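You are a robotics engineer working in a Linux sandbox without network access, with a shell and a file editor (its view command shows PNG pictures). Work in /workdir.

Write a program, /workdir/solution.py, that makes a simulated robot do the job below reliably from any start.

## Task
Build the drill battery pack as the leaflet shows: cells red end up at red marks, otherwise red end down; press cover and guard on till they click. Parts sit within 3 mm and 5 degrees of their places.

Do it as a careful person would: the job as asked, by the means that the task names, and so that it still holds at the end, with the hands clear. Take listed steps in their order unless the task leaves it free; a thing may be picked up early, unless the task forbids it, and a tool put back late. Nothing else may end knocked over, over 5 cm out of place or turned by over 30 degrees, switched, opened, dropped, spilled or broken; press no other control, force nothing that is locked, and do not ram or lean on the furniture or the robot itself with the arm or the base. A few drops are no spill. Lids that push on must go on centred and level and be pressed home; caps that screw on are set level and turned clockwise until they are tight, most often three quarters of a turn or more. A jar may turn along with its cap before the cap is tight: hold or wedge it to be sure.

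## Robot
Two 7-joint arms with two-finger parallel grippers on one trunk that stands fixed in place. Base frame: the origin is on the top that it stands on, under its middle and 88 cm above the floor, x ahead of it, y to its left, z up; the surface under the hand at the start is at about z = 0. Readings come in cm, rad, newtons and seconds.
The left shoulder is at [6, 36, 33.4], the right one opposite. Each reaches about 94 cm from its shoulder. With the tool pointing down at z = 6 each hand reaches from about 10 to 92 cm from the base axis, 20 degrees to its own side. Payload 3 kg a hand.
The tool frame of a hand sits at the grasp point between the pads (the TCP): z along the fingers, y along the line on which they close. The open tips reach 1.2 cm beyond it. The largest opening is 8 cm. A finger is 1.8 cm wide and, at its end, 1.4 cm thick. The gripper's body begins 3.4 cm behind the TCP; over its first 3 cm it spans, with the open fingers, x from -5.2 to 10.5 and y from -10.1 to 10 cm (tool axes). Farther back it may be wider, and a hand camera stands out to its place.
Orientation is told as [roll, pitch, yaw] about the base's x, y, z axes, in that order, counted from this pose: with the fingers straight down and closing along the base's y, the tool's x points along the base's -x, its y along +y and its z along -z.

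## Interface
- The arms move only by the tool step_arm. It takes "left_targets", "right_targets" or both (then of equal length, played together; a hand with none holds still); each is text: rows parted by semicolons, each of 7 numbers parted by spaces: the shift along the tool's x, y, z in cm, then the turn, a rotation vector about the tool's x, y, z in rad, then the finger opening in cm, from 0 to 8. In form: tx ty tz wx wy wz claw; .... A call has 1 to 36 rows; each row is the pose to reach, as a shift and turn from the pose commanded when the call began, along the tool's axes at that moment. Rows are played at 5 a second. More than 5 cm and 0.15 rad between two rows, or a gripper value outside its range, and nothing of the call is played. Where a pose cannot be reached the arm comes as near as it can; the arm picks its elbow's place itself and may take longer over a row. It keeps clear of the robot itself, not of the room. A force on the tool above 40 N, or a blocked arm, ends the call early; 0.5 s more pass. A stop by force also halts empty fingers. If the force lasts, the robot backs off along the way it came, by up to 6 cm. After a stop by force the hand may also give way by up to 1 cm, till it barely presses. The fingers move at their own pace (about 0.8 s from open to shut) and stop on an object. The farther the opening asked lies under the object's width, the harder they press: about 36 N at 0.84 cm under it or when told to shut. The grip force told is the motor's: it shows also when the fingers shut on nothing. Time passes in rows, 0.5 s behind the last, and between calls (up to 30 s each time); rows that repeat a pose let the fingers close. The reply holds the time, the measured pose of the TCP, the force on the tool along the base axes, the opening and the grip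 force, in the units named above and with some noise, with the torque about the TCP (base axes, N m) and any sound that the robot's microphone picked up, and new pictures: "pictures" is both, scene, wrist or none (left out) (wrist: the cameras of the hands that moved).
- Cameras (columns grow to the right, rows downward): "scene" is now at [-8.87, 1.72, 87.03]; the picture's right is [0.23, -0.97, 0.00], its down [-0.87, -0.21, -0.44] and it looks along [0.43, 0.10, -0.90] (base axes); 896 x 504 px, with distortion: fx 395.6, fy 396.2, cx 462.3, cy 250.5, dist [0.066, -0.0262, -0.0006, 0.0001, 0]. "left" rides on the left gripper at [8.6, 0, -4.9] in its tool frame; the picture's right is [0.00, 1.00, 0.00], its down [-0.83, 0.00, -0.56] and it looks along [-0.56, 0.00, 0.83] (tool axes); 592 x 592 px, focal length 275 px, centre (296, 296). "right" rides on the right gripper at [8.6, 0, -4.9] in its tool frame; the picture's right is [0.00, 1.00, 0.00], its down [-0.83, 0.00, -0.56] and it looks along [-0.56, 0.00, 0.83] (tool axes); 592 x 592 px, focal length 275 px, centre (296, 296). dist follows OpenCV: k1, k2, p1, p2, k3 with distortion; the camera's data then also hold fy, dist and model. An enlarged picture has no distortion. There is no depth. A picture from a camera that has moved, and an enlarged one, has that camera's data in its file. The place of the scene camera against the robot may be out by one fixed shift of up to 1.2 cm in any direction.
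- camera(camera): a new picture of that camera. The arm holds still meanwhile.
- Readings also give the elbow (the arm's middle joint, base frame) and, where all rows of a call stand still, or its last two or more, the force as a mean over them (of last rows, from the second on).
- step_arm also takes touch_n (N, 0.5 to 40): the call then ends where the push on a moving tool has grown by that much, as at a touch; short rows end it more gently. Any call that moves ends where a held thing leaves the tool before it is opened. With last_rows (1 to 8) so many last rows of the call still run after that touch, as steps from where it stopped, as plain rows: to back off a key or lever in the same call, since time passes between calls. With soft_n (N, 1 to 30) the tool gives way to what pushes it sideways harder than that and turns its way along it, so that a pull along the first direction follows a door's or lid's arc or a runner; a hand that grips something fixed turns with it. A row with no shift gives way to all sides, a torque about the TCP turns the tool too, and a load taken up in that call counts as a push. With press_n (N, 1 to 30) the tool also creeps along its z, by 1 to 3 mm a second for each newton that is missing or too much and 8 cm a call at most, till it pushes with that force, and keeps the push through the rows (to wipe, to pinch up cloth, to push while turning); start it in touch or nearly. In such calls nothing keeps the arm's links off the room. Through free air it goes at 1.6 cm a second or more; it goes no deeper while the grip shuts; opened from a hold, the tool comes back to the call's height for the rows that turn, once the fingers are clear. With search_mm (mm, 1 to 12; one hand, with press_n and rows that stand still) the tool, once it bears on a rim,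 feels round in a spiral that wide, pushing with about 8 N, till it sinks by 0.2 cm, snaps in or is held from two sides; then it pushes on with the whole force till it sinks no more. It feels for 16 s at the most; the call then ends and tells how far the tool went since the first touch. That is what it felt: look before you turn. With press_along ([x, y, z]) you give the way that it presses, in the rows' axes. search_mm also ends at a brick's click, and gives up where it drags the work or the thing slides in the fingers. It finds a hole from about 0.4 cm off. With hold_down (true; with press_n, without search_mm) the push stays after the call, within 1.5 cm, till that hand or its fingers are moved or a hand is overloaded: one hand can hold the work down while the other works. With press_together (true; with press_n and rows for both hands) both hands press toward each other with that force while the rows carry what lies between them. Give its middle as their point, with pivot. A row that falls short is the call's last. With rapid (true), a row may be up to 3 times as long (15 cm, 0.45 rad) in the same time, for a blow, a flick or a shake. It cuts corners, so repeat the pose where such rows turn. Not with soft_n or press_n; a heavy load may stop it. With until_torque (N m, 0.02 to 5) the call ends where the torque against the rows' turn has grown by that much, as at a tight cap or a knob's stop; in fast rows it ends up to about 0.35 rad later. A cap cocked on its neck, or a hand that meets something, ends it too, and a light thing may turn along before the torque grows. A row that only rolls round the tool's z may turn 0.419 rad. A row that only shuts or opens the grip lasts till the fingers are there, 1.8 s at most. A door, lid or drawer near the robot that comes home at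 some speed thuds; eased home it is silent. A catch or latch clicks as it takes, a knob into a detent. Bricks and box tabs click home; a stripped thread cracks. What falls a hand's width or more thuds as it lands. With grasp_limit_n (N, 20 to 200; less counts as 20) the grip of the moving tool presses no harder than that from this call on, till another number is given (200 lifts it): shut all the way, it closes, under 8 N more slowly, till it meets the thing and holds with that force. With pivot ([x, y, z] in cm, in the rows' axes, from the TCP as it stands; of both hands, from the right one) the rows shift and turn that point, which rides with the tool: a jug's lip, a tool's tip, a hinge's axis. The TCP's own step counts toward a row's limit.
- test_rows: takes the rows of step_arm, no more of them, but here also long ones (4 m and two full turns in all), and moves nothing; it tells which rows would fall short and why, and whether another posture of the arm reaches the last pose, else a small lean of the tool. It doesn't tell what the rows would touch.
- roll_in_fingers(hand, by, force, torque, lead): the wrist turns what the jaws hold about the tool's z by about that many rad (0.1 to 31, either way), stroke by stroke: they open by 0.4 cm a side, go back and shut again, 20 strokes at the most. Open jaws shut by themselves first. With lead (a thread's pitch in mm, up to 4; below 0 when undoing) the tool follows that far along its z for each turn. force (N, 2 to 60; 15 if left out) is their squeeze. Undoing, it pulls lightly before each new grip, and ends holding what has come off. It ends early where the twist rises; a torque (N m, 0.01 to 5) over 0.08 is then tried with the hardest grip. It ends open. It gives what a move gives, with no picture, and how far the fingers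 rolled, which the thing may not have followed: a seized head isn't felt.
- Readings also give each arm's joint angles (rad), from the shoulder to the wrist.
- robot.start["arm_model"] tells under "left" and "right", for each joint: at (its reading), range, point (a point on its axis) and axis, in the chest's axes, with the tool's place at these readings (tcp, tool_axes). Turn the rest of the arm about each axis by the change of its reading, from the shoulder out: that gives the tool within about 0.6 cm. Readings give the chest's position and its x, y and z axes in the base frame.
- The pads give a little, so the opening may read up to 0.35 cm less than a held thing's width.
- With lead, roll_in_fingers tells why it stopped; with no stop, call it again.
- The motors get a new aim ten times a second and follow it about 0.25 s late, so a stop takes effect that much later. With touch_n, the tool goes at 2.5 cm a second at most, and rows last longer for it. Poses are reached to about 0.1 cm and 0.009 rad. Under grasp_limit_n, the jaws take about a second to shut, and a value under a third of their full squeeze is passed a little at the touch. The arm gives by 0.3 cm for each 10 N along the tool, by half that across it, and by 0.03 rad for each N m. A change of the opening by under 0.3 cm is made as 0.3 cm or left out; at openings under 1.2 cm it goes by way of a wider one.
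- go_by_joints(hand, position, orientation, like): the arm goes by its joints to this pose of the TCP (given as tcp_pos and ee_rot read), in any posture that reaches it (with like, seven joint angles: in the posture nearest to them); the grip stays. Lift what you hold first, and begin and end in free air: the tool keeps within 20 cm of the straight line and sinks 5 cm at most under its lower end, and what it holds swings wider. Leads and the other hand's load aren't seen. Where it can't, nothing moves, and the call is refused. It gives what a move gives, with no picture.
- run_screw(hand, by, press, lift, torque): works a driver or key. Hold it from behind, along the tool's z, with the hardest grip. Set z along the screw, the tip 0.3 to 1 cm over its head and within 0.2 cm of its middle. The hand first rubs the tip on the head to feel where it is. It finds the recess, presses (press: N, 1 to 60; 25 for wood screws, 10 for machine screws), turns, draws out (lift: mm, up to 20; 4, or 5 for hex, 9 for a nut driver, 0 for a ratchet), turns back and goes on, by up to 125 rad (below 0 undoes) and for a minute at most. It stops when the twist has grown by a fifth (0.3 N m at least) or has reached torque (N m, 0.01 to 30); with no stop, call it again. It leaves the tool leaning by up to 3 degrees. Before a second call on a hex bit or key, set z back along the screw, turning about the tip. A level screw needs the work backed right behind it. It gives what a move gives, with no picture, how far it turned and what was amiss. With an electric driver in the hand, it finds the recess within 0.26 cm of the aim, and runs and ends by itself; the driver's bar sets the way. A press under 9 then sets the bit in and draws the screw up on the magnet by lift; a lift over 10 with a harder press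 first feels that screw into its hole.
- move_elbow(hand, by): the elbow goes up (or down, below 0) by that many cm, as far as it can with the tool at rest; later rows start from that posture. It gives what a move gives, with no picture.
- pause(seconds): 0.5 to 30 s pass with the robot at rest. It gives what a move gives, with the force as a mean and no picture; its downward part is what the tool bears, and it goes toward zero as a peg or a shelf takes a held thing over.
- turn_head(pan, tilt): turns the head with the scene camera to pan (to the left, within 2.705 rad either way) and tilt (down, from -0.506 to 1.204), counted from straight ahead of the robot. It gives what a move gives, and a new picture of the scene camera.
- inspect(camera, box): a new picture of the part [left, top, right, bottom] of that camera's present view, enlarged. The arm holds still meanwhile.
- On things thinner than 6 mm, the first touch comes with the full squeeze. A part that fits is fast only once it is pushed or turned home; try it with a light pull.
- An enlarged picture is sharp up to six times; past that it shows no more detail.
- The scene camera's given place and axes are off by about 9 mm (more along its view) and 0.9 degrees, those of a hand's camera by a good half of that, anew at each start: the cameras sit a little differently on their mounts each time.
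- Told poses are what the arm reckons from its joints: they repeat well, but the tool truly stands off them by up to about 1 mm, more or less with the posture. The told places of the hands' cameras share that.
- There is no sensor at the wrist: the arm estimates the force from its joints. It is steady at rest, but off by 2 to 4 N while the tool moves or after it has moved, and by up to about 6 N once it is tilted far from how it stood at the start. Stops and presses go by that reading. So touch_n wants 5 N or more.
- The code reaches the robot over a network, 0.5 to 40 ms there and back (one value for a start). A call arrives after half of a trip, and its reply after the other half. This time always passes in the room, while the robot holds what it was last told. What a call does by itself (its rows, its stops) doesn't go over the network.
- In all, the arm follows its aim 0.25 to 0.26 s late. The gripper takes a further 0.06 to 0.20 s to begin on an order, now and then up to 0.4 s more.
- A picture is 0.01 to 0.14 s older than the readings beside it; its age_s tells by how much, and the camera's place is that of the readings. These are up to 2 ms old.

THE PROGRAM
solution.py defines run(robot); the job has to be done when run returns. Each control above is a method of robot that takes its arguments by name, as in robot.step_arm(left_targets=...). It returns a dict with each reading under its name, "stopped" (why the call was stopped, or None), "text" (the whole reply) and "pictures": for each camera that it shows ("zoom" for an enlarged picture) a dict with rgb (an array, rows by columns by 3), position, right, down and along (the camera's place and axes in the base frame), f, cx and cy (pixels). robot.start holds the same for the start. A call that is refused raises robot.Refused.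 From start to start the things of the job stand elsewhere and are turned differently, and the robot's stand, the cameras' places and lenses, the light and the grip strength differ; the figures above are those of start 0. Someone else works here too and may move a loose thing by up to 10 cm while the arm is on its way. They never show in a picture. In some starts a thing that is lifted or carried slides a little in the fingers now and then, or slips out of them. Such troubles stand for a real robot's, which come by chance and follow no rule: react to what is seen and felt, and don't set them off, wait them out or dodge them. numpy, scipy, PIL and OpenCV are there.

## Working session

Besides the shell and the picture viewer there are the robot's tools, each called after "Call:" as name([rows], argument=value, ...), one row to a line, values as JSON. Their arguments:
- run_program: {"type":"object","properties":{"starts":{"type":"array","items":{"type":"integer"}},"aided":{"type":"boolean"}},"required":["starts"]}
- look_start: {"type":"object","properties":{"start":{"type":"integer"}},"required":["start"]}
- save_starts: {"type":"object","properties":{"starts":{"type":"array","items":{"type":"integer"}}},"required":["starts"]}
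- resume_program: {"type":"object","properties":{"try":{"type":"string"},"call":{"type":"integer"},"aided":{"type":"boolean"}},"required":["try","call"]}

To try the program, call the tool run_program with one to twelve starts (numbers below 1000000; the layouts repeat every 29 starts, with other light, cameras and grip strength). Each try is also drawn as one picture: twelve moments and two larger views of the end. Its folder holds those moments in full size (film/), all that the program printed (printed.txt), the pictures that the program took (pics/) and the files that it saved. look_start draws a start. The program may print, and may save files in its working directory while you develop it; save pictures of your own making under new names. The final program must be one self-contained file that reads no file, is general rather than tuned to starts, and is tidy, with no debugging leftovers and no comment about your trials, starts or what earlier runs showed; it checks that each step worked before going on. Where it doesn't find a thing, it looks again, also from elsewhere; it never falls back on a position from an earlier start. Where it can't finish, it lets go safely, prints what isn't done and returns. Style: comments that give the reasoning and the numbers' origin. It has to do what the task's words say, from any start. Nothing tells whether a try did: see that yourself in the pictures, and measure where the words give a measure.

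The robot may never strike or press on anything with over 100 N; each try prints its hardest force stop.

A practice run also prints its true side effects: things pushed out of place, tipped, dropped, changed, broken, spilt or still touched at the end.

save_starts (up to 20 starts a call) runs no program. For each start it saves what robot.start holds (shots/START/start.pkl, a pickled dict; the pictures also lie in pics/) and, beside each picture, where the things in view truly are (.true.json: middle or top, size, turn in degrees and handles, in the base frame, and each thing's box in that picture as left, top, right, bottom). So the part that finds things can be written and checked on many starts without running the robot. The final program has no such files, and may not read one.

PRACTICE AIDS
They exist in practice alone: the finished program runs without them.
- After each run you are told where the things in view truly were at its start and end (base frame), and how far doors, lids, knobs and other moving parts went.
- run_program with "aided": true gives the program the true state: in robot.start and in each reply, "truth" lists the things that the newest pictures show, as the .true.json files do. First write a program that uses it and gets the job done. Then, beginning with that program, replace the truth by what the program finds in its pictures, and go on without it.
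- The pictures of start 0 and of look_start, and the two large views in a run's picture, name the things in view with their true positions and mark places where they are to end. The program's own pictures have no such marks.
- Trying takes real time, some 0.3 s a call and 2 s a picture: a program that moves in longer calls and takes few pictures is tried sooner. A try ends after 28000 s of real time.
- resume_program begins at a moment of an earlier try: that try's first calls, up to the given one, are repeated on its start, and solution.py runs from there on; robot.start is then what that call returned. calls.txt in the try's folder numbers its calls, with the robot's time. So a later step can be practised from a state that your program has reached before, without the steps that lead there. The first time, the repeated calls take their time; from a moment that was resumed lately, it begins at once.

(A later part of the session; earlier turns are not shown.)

```bash
cd /workdir && grep -A32 'STEP (2, -1) after call 273' runs/020_start0/log.txt | cut -c1-170; grep -A14 'STEP (0, -1) after call 138' runs/020_start0/log.txt | cut -c1-170
```

```text
STEP (2, -1) after call 273 cpu 39
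 route cell [31.533 50.615  1.108] [0.05 1.   0.  ] l c4.5 tilt0.20 yaw87 -> r c2.0 tilt0.00 yaw-90
  #274 485.7 go_b r [ 33.99 -16.25  38.04] o2.85 F [-1.4, 0.2, -0.5] q [ 0.6 -0.7 -0.   2.6 -0.   1.2  0.6]  
  #275 488.7 go_b r [ 27.98 -55.77  48.01] o2.85 F [-0.7, -0.7, -0.3] q [-0.7 -0.8  0.   2.4  0.   1.6 -0.7]  
  #276 491.4 go_b l [31.49 49.33 22.03] o3.56 F [0.1, -0.2, -1.0] q [-1.3 -1.3  1.1  3.   1.   1.1  0.4]  
  #277 493.1 step l [31.48 49.31  7.66] o3.56 F [0.2, 0.4, -0.5] q [-1.6 -1.   1.8  2.9  1.6  0.8  0.2]  
  #278 camera
  refit 0.91 [ 0.017 -0.022  0.146] [-0.008  0.001 -0.002]
  #280 496.5 step l [31.52 49.26  1.78] o3.56 F [-0.1, -1.0, 0.2] q [-1.8 -1.1  2.1  2.8  1.9  0.7  0.1] {'touch_n': 8} 
  #281 497.7 step l [31.51 49.26  1.78] o2.14 F [-0.1, -1.4, 0.3] q [-1.8 -1.1  2.1  2.8  1.9  0.7  0.1]  
  #282 499.6 step l [31.43 49.31 21.94] o2.14 F [0.3, -0.4, -2.7] q [-1.3 -1.2  1.1  3.   1.   1.1  0.4]  
  #283 503.8 go_b l [38.03  1.31 30.49] o2.14 F [0.3, 0.1, -0.5] q [ 0.9 -0.3 -0.1  2.5  0.2  0.8 -0.9]  
  #284 507.0 go_b r [38.03 -8.38 39.98] o2.85 F [-3.4, 2.8, -0.4] q [ 0.3 -0.5  0.   2.8  1.7  1.4  0.8]  
  #285 507.7 step l [38.03  1.32 30.48] o2.14 F [-0.2, 0.3, -1.1] q [ 0.9 -0.3 -0.1  2.5  0.2  0.8 -0.9]  
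  #286 509.3 step r [38.01 -6.4  30.02] o3.63 F [-3.7, 0.3, -0.8] q [ 0.3 -0.2  0.   2.8  1.8  1.4  0.5]  
  #287 inspect
  held 0.96 (1) [-0.161 -0.036  0.068] [ 0.001 -0.009  0.002]
  #288 512.1 step r [38.   -1.57 30.  ] o3.63 F [-2.4, 0.3, 0.0] q [ 0.4 -0.2  0.1  2.7  2.   1.3  0.5] {'touch_n': 8} 
  #289 513.3 step r [38.01 -1.58 29.99] o2.14 F [-2.3, 0.3, 0.0] q [ 0.4 -0.2  0.1  2.7  2.   1.3  0.5]  
  #290 514.4 step l [38.03  1.32 30.48] o3.63 F [-0.5, 0.3, -0.5] q [ 0.9 -0.3 -0.1  2.5  0.2  0.8 -0.9]  
  #291 515.8 step l [38.02  2.7  37.41] o3.63 F [0.5, -1.9, -1.0] q [ 0.8 -0.4 -0.1  2.4  0.1  1.  -0.9]  
  #292 518.7 go_b l [34.   16.22 38.02] o3.63 F [0.1, -1.0, -1.0] q [ 0.6 -0.7 -0.   2.6 -0.   1.2  0.6]  
  #293 521.7 go_b l [27.95 55.8  48.06] o3.63 F [0.3, -0.8, -0.8] q [-0.7 -0.8 -0.   2.4  0.   1.6 -0.7]  
  #294 530.3 go_b r [25.75  7.77 16.02] o2.14 F [0.3, -0.3, 0.3] q [ 0.6  0.1  0.6  2.5 -0.1  0.6 -3.5]  
  #295 531.4 step r [25.68  7.71 10.85] o2.14 F [-1.4, -0.6, 0.4] q [ 0.6  0.3  0.5  2.5 -0.3  0.5 -3.4]  
  #296 inspect
  held 0.84 (1) [-0.098 -0.002  0.099] [-0.001 -0.     0.   ]
  #297 535.4 step r [25.78  7.9   5.02] o2.14 F [0.2, 0.1, 0.8] q [ 0.7  0.4  0.4  2.4 -0.5  0.4 -3.2] {'touch_n': 8} stopped in row 15 (right hand): the force on the too
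  lowered 0.06 [ 0.078  0.034 -0.057  0.001 -0.    -0.   ]
  #298 536.5 step r [25.69  7.86  5.  ] o2.85 F [0.5, -0.1, -0.4] q [ 0.7  0.4  0.4  2.4 -0.5  0.4 -3.2]  
  #299 538.3 step r [25.68  7.75 16.01] o2.85 F [0.9, 0.1, -0.2] q [ 0.5  0.1  0.6  2.5 -0.1  0.6 -3.5]  
  #300 544.7 go_b r [33.81 13.05 20.01] o2.85 F [1.0, -0.7, -0.8] q [ 0.9  0.4 -0.   1.8  0.5  1.3  0.7]  
  #301 inspect
STEP (0, -1) after call 138 cpu 18
 route cell [38.495 44.817  3.071] [-0. -0.  1.] l c0.6 tilt0.25 yaw-90 -> l c2.8 tilt0.25 yaw-90
  #139 238.0 go_b r [ 34.03 -16.18  38.02] o2.85 F [-1.2, -0.3, 0.9] q [ 0.6 -0.7 -0.   2.6 -0.   1.2  0.6]  
  #140 241.1 go_b r [ 28.   -55.82  48.06] o2.85 F [0.4, 0.1, -0.5] q [-0.7 -0.8  0.   2.4  0.   1.6 -0.7]  
  #141 243.0 go_b l [38.5  44.79 22.02] o8.00 F [0.9, -1.0, -2.4] q [-0.  -0.5 -0.2  2.9 -0.5  0.8 -1.4]  
  #142 244.5 step l [38.56 44.84 10.64] o3.56 F [-0.2, -2.4, 1.2] q [-0.2 -0.1 -0.1  2.9 -0.8  0.3 -1.1]  
  #143 camera
  refit 0.79 [ 0.045 -0.041  0.01 ] [-0.     0.    -0.001]
  #145 248.1 step l [38.54 44.78  4.66] o3.56 F [1.1, -2.2, -1.4] q [-0.2  0.2 -0.2  2.8 -1.2  0.2 -0.7] {'touch_n': 8} 
  #146 249.4 step l [38.53 44.78  4.66] o2.17 F [0.9, -1.9, -1.2] q [-0.2  0.2 -0.2  2.8 -1.2  0.2 -0.7]  
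  #147 250.9 step l [38.48 44.75 16.06] o2.17 F [-0.7, -0.8, -1.1] q [-0.1 -0.3 -0.1  2.9 -0.6  0.5 -1.3]  
  #148 253.1 go_b l [25.71 13.02 15.97] o2.17 F [0.5, 0.4, -0.8] q [ 0.8 -0.3  0.2  2.9 -0.1  0.8 -0.5]  
  #149 254.3 step l [25.79 12.94 11.09] o2.17 F [0.3, -0.6, -1.2] q [ 0.7 -0.1  0.2  2.9 -0.2  0.6 -0.4]  
  #150 inspect
  held 0.87 (1) [ 0.125  0.023 -0.113] [-0.003 -0.005 -0.001]
```

```bash
cd /workdir && ls src && wc -l src/*.py && cat build.sh
```

```text
a_base.py
b_view.py
c_scene.py
d_arm.py
dev_common.py
dev_hooks.py
dev_survey.py
dev_sv2.py
dev_x1.py
dev_x2.py
dev_x3.py
e_plan.py
f_job.py
  123 src/a_base.py
  341 src/b_view.py
  243 src/c_scene.py
  187 src/d_arm.py
   21 src/dev_common.py
   85 src/dev_hooks.py
   33 src/dev_survey.py
    5 src/dev_sv2.py
   44 src/dev_x1.py
   68 src/dev_x2.py
   31 src/dev_x3.py
  171 src/e_plan.py
  440 src/f_job.py
 1792 total
#!/bin/bash
# build.sh [dev files...] ; no argument = final
cd /workdir; cat src/[a-f]_*.py "$@" > solution.py; python -c "import ast;ast.parse(open('solution.py').read())"; wc -l solution.py
```

```bash
cd /workdir && cat src/a_base.py src/b_view.py
```

```text
"""Build the drill battery pack: back row, front row, link plate, cover, guard.

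Lengths are in cm and angles in rad; a pose is a 4 x 4 matrix in the base frame.
All measuring is done with the hand cameras, which are first calibrated on the case.
"""
from collections import namedtuple
from functools import lru_cache
from itertools import product

import cv2
import numpy as np
from scipy import ndimage
from scipy.optimize import least_squares
from scipy.spatial import cKDTree
from scipy.spatial.transform import Rotation

PI = np.pi

# Sizes of the parts, measured by fitting outlines to calibrated pictures. "Half" sizes run from
# the middle. A part's frame lies in the middle of its underside, with x along its length and
# pointing to the end with the tower. The case's frame lies in its top face, the cell's in its
# middle with z pointing to the red end.
BOARD_TOP = 0.9                     # the job board's thickness; the bench is z = 0
CASE_TOP, CASE_HALF = 3.3, (8.2, 3.8)
PITCH, ROW, POCKET_HALF = 2.64, 2.07, 1.17
MARK_HALF = (1.14, 0.863)           # a red and a white mark together
PIN_X, PIN_TOP = 7.1, 3.3
CELL_R, CELL_HALF, BEVEL = 1.1, 2.15, 0.1
BAND, CONTACT_R = 1.29, (0.88, 0.45)  # where the red starts; the contacts on the green and the red end
PLATE_HALF, PLATE_THICK, HOLE_R = (7.7, 3.4), 0.3, 0.35
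TOWER_X, TOWER_HALF, TOWER_TOP = 2.6, (1.3, 1.1), 4.5
COVER_HALF, COVER_TOP = (8.55, 4.15), 5.0
CHIMNEY_HALF, CHIMNEY_BORE, CHIMNEY_TOP = (1.7, 1.5), (1.4, 1.2), 7.2
GUARD_HALF, GUARD_TOP = (1.7, 1.5), 1.5

# Each part as upright prisms: middle (x), half size, corner radius, bottom, top, colour.
SHAPES = {
    'cell': [(0, (CELL_R, CELL_R), CELL_R, -CELL_HALF, CELL_HALF, 'cell')],
    'plate': [(0, PLATE_HALF, 0.43, 0, PLATE_THICK, 'blue'), (TOWER_X, TOWER_HALF, 0.05, PLATE_THICK, TOWER_TOP, 'dark')],
    'cover': [(0, COVER_HALF, 0.52, 0, COVER_TOP, 'red'), (TOWER_X, CHIMNEY_HALF, 0.05, COVER_TOP, CHIMNEY_TOP, 'red')],
    'guard': [(0, GUARD_HALF, 0.1, 0, GUARD_TOP, 'yellow')],
    'case': [(0, (8.5, 4.1), 0.4, -2.4, 0, 'dark')] + [(x, (0.3, 0.3), 0.3, 0, PIN_TOP, 'dark') for x in (-PIN_X, PIN_X)],
}
# The wooden fittings in the case's frame: x range, y range and top above the bench.
BOARD = ((-34.5, 34.5), (-7.1, 15.2), BOARD_TOP)
TRAY = ((-33.8, -9.0), (2.6, 12.8), 1.6)
JIG = ((-9.9, 9.9), (-5.4, 5.4), 2.1)

# The hand, from the robot's data sheet.
TIP = 1.2                           # the fingertips reach this far beyond the TCP
DOWN = np.diag([-1.0, 1.0, -1.0])   # the tool's axes at roll, pitch, yaw = 0
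CAMERA_PLACE = np.array([8.6, 0.0, -4.9])
CAMERA_AXES = Rotation.from_matrix([[0, -0.8267, -0.5627], [1, 0, 0], [0, -0.5627, 0.8267]]).as_matrix()


class Trouble(Exception):
    """A step did not work out; the text says which."""


# ---------------------------------------------------------------- geometry

def pose(place=(0, 0, 0), axes=np.eye(3)):
    result = np.eye(4)
    result[:3, :3], result[:3, 3] = axes, place
    return result


def shift(x=0.0, y=0.0, z=0.0):
    return pose((x, y, z))


def turn(x=0.0, y=0.0, z=0.0):
    return pose(axes=Rotation.from_rotvec([x, y, z]).as_matrix())


def step(six):
    """The pose made of a shift and a rotation vector."""
    return pose(six[:3], cv2.Rodrigues(np.array(six[3:6], float))[0])


def between(start, end):
    """The shift and rotation vector from one pose to another, along the first one's axes."""
    change = inverse(start) @ end
    return np.r_[change[:3, 3], Rotation.from_matrix(change[:3, :3]).as_rotvec()]


def inverse(frame):
    return pose(-frame[:3, :3].T @ frame[:3, 3], frame[:3, :3].T)


def apply(frame, points):
    return np.asarray(points, float) @ frame[:3, :3].T + frame[:3, 3]


def apply_all(frames, points):
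    return points @ frames[:, :3, :3].transpose(0, 2, 1) + frames[:, None, :3, 3]


def unit(vector):
    return vector / np.maximum(np.linalg.norm(vector, axis=-1, keepdims=True), 1e-9)


def length(vector):
    return float(np.linalg.norm(vector))


def heading(frame):
    return float(np.arctan2(frame[1, 0], frame[0, 0]))


def tool_pose(place, yaw=0.0, pitch=0.0):
    return shift(*place) @ turn(z=yaw) @ turn(y=pitch) @ pose(axes=DOWN)


def at_height(frame, z):
    return shift(z=z - frame[2, 3]) @ frame


def block(xs, ys, zs, gap=0.6):
    """Points that fill the box with these ranges, no farther apart than gap."""
    axes = [np.linspace(low, high, int(np.ceil(abs(high - low) / gap)) + 1) for low, high in (xs, ys, zs)]
    return np.stack(np.meshgrid(*axes, indexing='ij'), -1).reshape(-1, 3)


# ---------------------------------------------------------------- pictures

def ramp(value, low, high):
    return np.clip((value - low) / (high - low), 0, 1)


def tint(rgb, name):
    """How much white-balanced pixels show a colour, from 0 to 1. Ratios keep shadows out of it."""
    r, g, b = rgb[..., 0] + 6, rgb[..., 1] + 6, rgb[..., 2] + 6     # the 6 damps noise in the dark
    if name == 'green':
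        return ramp(g / np.maximum(r, b), 1.08, 1.28)
    if name == 'red':
        return ramp((r - g) / r - 2 * np.maximum(g - b, 0) / r, 0.1, 0.26)
    if name == 'blue':
        return ramp(b / np.maximum(r, 0.9 * g), 1.12, 1.35)
    if name == 'yellow':
        return ramp(g / b, 1.65, 2.05) * ramp(g / r, 0.66, 0.74) * ramp(r / g, 0.92, 1.0)
    if name == 'grey':
        return ramp(np.ptp(rgb, axis=-1) / g, 0.3, 0.2)
    if name == 'cell':
        return np.maximum(tint(rgb, 'green'), tint(rgb, 'red'))
    if name == 'dark':
        return ramp(np.maximum(np.maximum(r, g), b), 100, 70)
    raise ValueError(name)


def finger_blocks(opening):
    """Corners of the pads and of the slanting links behind them, in the tool frame."""
    pad = [(x, y, z) for x in (-0.9, 0.9) for y in (-0.1, 1.4) for z in (-0.9, TIP)]
    link = [(x, y, z) for x in (-1.0, 1.0) for y, z in ((0.8, -0.9), (1.5, 0.0), (1.2, -3.6), (3.0, -2.4), (3.0, -3.6))]
    return [(np.array(part) + (0, opening / 2, 0)) * (1, side, 1) for part in (pad, link) for side in (1, -1)]


class View:
    """A hand camera's picture, with the pose of the tool that it was taken from."""

    def __init__(self, picture, tool, opening, camera):
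        self.raw = picture['rgb']
        self.focal = float(picture['f'])
        self.centre = np.array([picture['cx'], picture['cy']]) - 0.5    # arrays count from a pixel's middle
        self.tool, self.opening, self.camera = tool, opening, camera
        self.cache = {}

    @property
    def frame(self):
        return self.tool @ self.camera.mount

    def pixels(self, local):
        return local[..., :2] / np.maximum(local[..., 2:], 0.3) * self.focal + self.centre

    def project(self, points):
        return self.pixels(apply(inverse(self.frame), points))

    def colours(self, pixels):
        if 'rgb' not in self.cache:
            self.cache['rgb'] = self.raw.astype(np.float32)
        return sample(self.cache['rgb'], pixels) * self.camera.balance

    def layer(self, name):
        if name not in self.cache:
            layer = tint(self.raw * self.camera.balance, name)
            if name == 'cell':                          # its grey contacts lie within its colours
                layer = np.maximum(layer, ndimage.binary_fill_holes(cv2.dilate(layer, np.ones((3, 3))) > 0.2)
                                   & (cv2.erode(layer, np.ones((3, 3))) < 0.2) & (self.layer('grey') > 0.5))
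            self.cache[name] = np.float32(layer)
        return self.cache[name]

    def hue(self):
        """The logarithms of red to green and of green to blue."""
        if 'hue' not in self.cache:
            self.cache['hue'] = -np.diff(np.log(cv2.blur(self.raw * self.camera.balance, (2, 2)) + 6), axis=2)
        return self.cache['hue']

    def region(self, points):
        """1 within the picture of the points' convex hull."""
        mask = np.zeros(self.raw.shape[:2], np.uint8)
        local = apply(inverse(self.frame), points)
        if (local[:, 2] > 0.5).any():
            cv2.fillConvexPoly(mask, cv2.convexHull(np.int32(self.pixels(local[local[:, 2] > 0.5]).round())), 1)
        return mask

    def to_grid(self, image, corner, grain, shape, z):
        """The image as it falls on a level grid at height z, with rows along x and columns along y."""
        lens = np.array([[self.focal, 0, self.centre[0]], [0, self.focal, self.centre[1]], [0, 0, 1]])
        spot = np.array([[0, grain, corner[0]], [grain, 0, corner[1]], [0, 0, z], [0, 0, 1]])
        return cv2.warpPerspective(image, lens @ inverse(self.frame)[:3] @ spot, shape[::-1], flags=cv2.WARP_INVERSE_MAP
                                   + (cv2.INTER_NEAREST if image.dtype == np.uint8 else cv2.INTER_LINEAR))

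    def open_part(self):
        """1 where the picture is not covered by the hand's own fingers or body."""
        if 'open' not in self.cache:
            body = block((-2.2, 2.2), (-10, 10), (-3.6, -3.4), 20)
            mask = np.float32(sum(self.region(apply(self.tool, part)) for part in finger_blocks(self.opening) + [body]) == 0)
            self.cache['open'] = cv2.erode(mask, np.ones((5, 5)), borderValue=0)
        return self.cache['open']

    def shows(self, pixels):
        return sample(self.open_part(), pixels) > 0.99


def sample(image, pixels):
    """The image's values at pixel places of any shape; zero outside it."""
    flat = pixels.reshape(-1, 2).astype(np.float32)
    width = 4096                                        # OpenCV's maps must stay under 32767 a side
    padded = np.zeros((-(-max(len(flat), 1) // width) * width, 2), np.float32)
    padded[:len(flat)] = flat
    values = cv2.remap(image, padded.reshape(-1, width, 2), None, cv2.INTER_LINEAR)
    return values.reshape((-1,) + image.shape[2:])[:len(flat)].reshape(pixels.shape[:-1] + image.shape[2:])


class Camera:
    """What is learnt about one hand camera: its pose on the tool and its white balance."""

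    def __init__(self):
        self.mount = pose(CAMERA_PLACE, CAMERA_AXES)
        self.balance = np.ones(3, np.float32)


# ---------------------------------------------------------------- outlines and their fit
# An outline is a list of (points, tangents, colour). Seen from the camera, the named colour lies
# to the left of the tangent. 'dark' and 'light' ask for a step in brightness instead.

def rounded_box(middle, half, radius, z, colour, gap=0.4):
    """The rim of a level rounded rectangle, counter-clockwise from above."""
    points, tangents = [], []
    for quarter in range(4):
        a, b = half if quarter % 2 == 0 else half[::-1]
        along = np.linspace(-1, 1, int(2 * (b - radius) / gap) + 3)[1:-1] * (b - radius)
        arc = np.linspace(0, PI / 2, int(1.6 * radius / gap + 0.5) + 2)[1:-1]
        side = np.r_[np.c_[np.full(len(along), a), along],
                     np.c_[a - radius + radius * np.cos(arc), b - radius + radius * np.sin(arc)]]
        direction = np.r_[np.tile([0, 1], (len(along), 1)), np.c_[-np.sin(arc), np.cos(arc)]]
        spin = turn(z=quarter * PI / 2)[:2, :2].T
        points.append(side @ spin + middle)
        tangents.append(direction @ spin)
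    points, tangents = np.concatenate(points), np.concatenate(tangents)
    return np.c_[points, np.full(len(points), z)], np.c_[tangents, np.zeros(len(points))], colour


CASE_OUTLINE = ([rounded_box((k * PITCH, 0), MARK_HALF, 0, 0, 'light') for k in range(-2, 3)]
                + [rounded_box((k * PITCH, y), (POCKET_HALF,) * 2, 0.73, 0, 'dark')
                   for k in range(-2, 3) for y in (-ROW, ROW)]
                + [rounded_box((0, 0), CASE_HALF, 0.4, 0, 'any')])


def corner_points(prism):
    """Points on the rounded corners of a prism's plan."""
    x, half, radius = prism[:3]
    angles = np.arange(0.025, 2 * PI, 0.05)
    ring = np.c_[np.cos(angles), np.sin(angles)]
    return np.sign(ring) * np.subtract(half, radius) + radius * ring + (x, 0)


def hull_points(prism, frame):
    plan = corner_points(prism)[::4]
    return apply(frame, np.r_[np.c_[plan, np.full(len(plan), prism[3])], np.c_[plan, np.full(len(plan), prism[4])]])


def silhouette(prism, eye):
    """The edges of a prism between the faces that the eye sees and those that it does not."""
    x, half, radius, low, high, colour = prism
    points, tangents, _ = rounded_box((x, 0), half, radius, 0, colour, 0.25 if half[0] < 2 else 0.5)
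    facing = np.cross(eye - points, tangents)[:, 2] > 0
    pieces = [(points[facing != seen] + (0, 0, z), tangents[facing != seen] * (way if seen else -way), colour)
              for z, seen, way in ((high, eye[2] > high, 1), (low, eye[2] < low, -1))]
    if facing.any() and high - low > 1:
        plan, heights = corner_points(prism), np.arange(low + 0.25, high - 0.2, 0.25)
        bearing = np.angle(((plan - eye[:2]) @ (1, 1j)) / (x - eye[:2] @ (1, 1j)))
        for spot, way in ((plan[bearing.argmin()], 1), (plan[bearing.argmax()], -1)):
            pieces.append((np.c_[np.tile(spot, (len(heights), 1)), heights], np.tile((0, 0, way), (len(heights), 1)), colour))
    return pieces


def cell_outline(eye, focal):
    """A cell's bevelled silhouette, the edge of its red band and the contact on the end in view."""
    pieces = silhouette(SHAPES['cell'][0], eye)
    for points, tangents, _ in pieces[:2]:              # of the bevel's two circles the outer one shows
        normals = np.cross(tangents, eye - points)
        narrow = abs(normals[:, 2]) > np.linalg.norm(normals[:, :2], axis=1)
        points *= np.where(narrow[:, None], (1 - BEVEL / CELL_R, 1 - BEVEL / CELL_R, 1), (1, 1, 1 - BEVEL / CELL_HALF))
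    points, tangents, _ = rounded_box((0, 0), (CELL_R,) * 2, CELL_R, BAND, 'red', 0.25)
    near = np.cross(unit(eye - points), tangents)[:, 2] > 0.15
    pieces.append((points[near], tangents[near], 'red'))
    end = np.sign(eye[2])
    radius = CONTACT_R[int(end > 0)]
    if (CELL_R - radius) * focal / length(eye) < 3.5:   # so thin a ring round the contact is a blur
        del pieces[int(end < 0)]
    elif abs(eye[2]) - CELL_HALF > 0.3 * length(eye):
        points, tangents, _ = rounded_box((0, 0), (radius,) * 2, radius, end * CELL_HALF, 'cell', 0.25)
        pieces.append((points, -end * tangents, 'cell'))
    return pieces


def outline_of(kind, eye, focal):
    """A part's outline for an eye at this place in the part's frame."""
    if kind == 'case':
        return CASE_OUTLINE
    if kind == 'cell':
        return cell_outline(eye, focal)
    pieces = [piece for prism in SHAPES[kind] for piece in silhouette(prism, eye)]
    if kind == 'cover':
        pieces.append(rounded_box((TOWER_X, 0), CHIMNEY_BORE, 0, CHIMNEY_TOP, 'dark', 0.25))
    return pieces


def find_edges(view, frame, kind, reach, floor):
    """Looks for the edge of each outline point above the floor, within reach (cm) across it.

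    Returns the points in view, the edges' normals in the picture, the edges' places along those
    normals, and which of them were found.
    """
    to_camera = inverse(view.frame) @ frame
    outline = outline_of(kind, inverse(to_camera)[:3, 3], view.focal)
    points = np.concatenate([piece[0] for piece in outline])
    tangents = np.concatenate([piece[1] for piece in outline])
    names = np.concatenate([[piece[2]] * len(piece[0]) for piece in outline])
    local = apply(to_camera, points)
    spots = view.pixels(local)
    along = unit(view.pixels(apply(to_camera, points + 0.01 * tangents)) - spots)
    normals = along[:, ::-1] * (-1, 1)                  # these point away from the named colour
    keep = (local[:, 2] > 1) & (apply(frame, points)[:, 2] > floor)
    keep &= view.shows(spots + 3 * normals) & view.shows(spots - 3 * normals)
    points, names, spots, along, normals = points[keep], names[keep], spots[keep], along[keep], normals[keep]
    if not keep.any():
        return points, normals, np.zeros(0), np.zeros(0, bool)
    width = np.clip(reach * view.focal / np.median(local[keep, 2]), 2, 40)
    offsets = np.arange(-int(width) - 3, int(width) + 3.1, 0.5)
    across = spots[:, None] + normals[:, None] * offsets[:, None]
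    profile = sum(view.colours(across + k * along[:, None]) for k in (-1.5, 0, 1.5)) / 3
    # Steps are taken over 2 px; the colours on both sides are read 2.5 px from the edge.
    strength = np.linalg.norm(profile[:, 7:-3] - profile[:, 3:-7], axis=2)
    inner, outer, offsets = profile[:, :-10], profile[:, 10:], offsets[5:-5]
    fits = np.ones_like(strength)
    for name in set(names):
        rows = names == name
        if name in ('dark', 'light'):
            brighter = inner[rows].max(2) > outer[rows].max(2)
            fits[rows] = brighter == (name == 'light')
        elif name != 'any':
            fits[rows] = tint(inner[rows], name) * (1 - 0.8 * tint(outer[rows], name))
    peak = (strength[:, 1:-1] >= strength[:, :-2]) & (strength[:, 1:-1] > strength[:, 2:]) & (strength[:, 1:-1] > 5)
    peak &= view.shows(across[:, 6:-6]) & (fits[:, 1:-1] > 0.12)
    merit = peak * np.sqrt(strength[:, 1:-1]) * fits[:, 1:-1] / (1 + (offsets[1:-1] / width) ** 2)
    best, each = merit.argmax(1) + 1, np.arange(len(points))
    before, top, after = (strength[each, best + k] for k in (-1, 0, 1))
    fine = 0.25 * (before - after) / np.minimum(before - 2 * top + after, -1e-6)    # the parabola's crest
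    return points, normals, (spots * normals).sum(1) + offsets[best] + fine, merit.max(1) > 0


def fit_part(views, kind, guess, spread, reaches=(0.5, 0.25, 0.12), axes=np.eye(3), floor=-9.0):
    """Moves a part from the guessed pose until its outline lies on the pictures' edges.

    spread tells how far it is expected from there: three shifts and three turns, along axes.
    Returns the pose and the share of the outline in view that has an edge within 0.06 cm or 1 px.
    """
    spread, x, hinge = np.asarray(spread, float), np.zeros(6), pose(guess[:3, 3], axes)
    part = inverse(hinge) @ guess
    for reach in reaches:
        edges, scale, total = [], [], 0
        for view in views:
            to_hinge = inverse(view.frame) @ hinge
            points, normals, places, found = find_edges(view, hinge @ step(x) @ part, kind, reach, floor)
            edges.append((view, to_hinge, apply(part, points[found]), normals[found], places[found]))
            scale.append(view.focal / apply(to_hinge @ step(x) @ part, points[found])[:, 2])
            total += len(points)
        scale = np.concatenate(scale)
        if len(scale) < 12:
            return guess, 0.0

        def misses(x):
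            move = step(x)
            return np.concatenate([(view.pixels(apply(to_hinge @ move, points)) * normals).sum(1) - places
                                   for view, to_hinge, points, normals, places in edges])

        slope = np.array([misses(x + 1e-4 * row) - misses(x) for row in np.eye(6)]).T / 1e-4
        for tolerance in (reach / 2, reach / 4, reach / 6, reach / 6):
            # Cauchy weights. Neighbouring points err together, so each counts as 1 px of noise.
            miss = misses(x)
            weight = 1 / (1 + (miss / np.maximum(tolerance * scale, 0.5)) ** 2)
            x = x - np.linalg.solve(slope.T * weight @ slope + np.diag(spread ** -2),
                                    slope.T * weight @ miss + x / spread ** 2)
    return hinge @ step(x) @ part, float((abs(misses(x)) < np.maximum(0.06 * scale, 1)).sum() / total)


def calibrate(camera, sightings):
    """Sets the camera's mount so that the sightings (view, case's pose in the camera's frame) agree.

    Returns the level case's pose and the typical disagreement that is left, in cm.
    """
    nominal = pose(CAMERA_PLACE, CAMERA_AXES)
    first = sightings[0][0].tool @ nominal @ sightings[0][1]
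    guess = shift(*first[:2, 3], CASE_TOP) @ turn(z=heading(first))
    spots = block((-6, 6), (-3, 3), (0, 0), 6)

    def misses(x):
        case, mount = guess @ step([*x[:3], 0, 0, x[3]]), nominal @ step(x[4:])
        return np.array([np.cross(unit(apply(seen, spots)), apply(inverse(view.tool @ mount) @ case, spots))
                         for view, seen in sightings])

    # The data sheet's mount errors are 5 mm and half a degree; the case's height is known well.
    # A good sighting is right to 0.03, and arcsinh keeps a bad one from counting for much more.
    spread = np.array([2, 2, 0.05, 0.2] + [0.6] * 3 + [0.01] * 3)
    x = least_squares(lambda x: np.r_[np.arcsinh(misses(x).ravel() / 0.03), x / spread], np.zeros(10), x_scale=spread).x
    camera.mount = nominal @ step(x[4:])
    for view, _ in sightings:
        view.cache.pop('open', None)
    return guess @ step([*x[:3], 0, 0, x[3]]), np.median(np.linalg.norm(misses(x), axis=2))


def find_case(view, around, span):
    """Matches the bright strip of marks on its dark block against the picture, laid flat."""
    grain = 0.15
    ticks = np.arange(-span, span, grain)
    x, y = np.meshgrid(around[0] + ticks, around[1] + ticks, indexing='ij')
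    spots = view.project(np.dstack([x, y, np.full_like(x, CASE_TOP)]))
    flat = np.where(view.shows(spots), np.sqrt(view.colours(spots).max(2)), 12).astype(np.float32)
    u, v = np.meshgrid(*[np.arange(-60, 61) * grain] * 2, indexing='ij')
    best = (0.0, None)
    for yaw in np.radians(np.arange(-135, -44, 3)):     # its label faces the robot, give or take
        a, b = u * np.cos(yaw) + v * np.sin(yaw), v * np.cos(yaw) - u * np.sin(yaw)
        face = (abs(a) < CASE_HALF[0] - 0.3) & (abs(b) < CASE_HALF[1] - 0.3)
        marks = (abs(a) < 2.5 * PITCH) & (abs(b) < MARK_HALF[1]) & (abs((a / PITCH + 0.5) % 1 - 0.5) < MARK_HALF[0] / PITCH)
        pattern = np.where(face, marks - marks[face].mean(), 0).astype(np.float32)
        mean, power = (cv2.filter2D(image, -1, np.float32(face / face.sum())) for image in (flat, flat ** 2))
        match = cv2.filter2D(flat, -1, pattern / length(pattern)) / np.sqrt(face.sum() * (power - mean ** 2 + 1))
        spot = np.unravel_index(match.argmax(), match.shape)
        if match[spot] > best[0]:
            best = (match[spot], shift(x[spot], y[spot], CASE_TOP) @ turn(z=yaw))
    return best[1] if best[0] > 0.6 else None


def mark_colours(views, case):
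    """The colour of each pocket's mark, by (column, row); read beside its printed sign."""
    colours = {}
    for column, row in product(range(-2, 3), (-1, 1)):
        spots = apply(case, [(column * PITCH + x, row * 0.43, 0) for x in (-0.8, -0.65, 0.65, 0.8)])
        seen = [view.colours(view.project(spots))[view.shows(view.project(spots))] for view in views]
        colours[column, row] = np.median(np.concatenate(seen), axis=0)
    return colours
```

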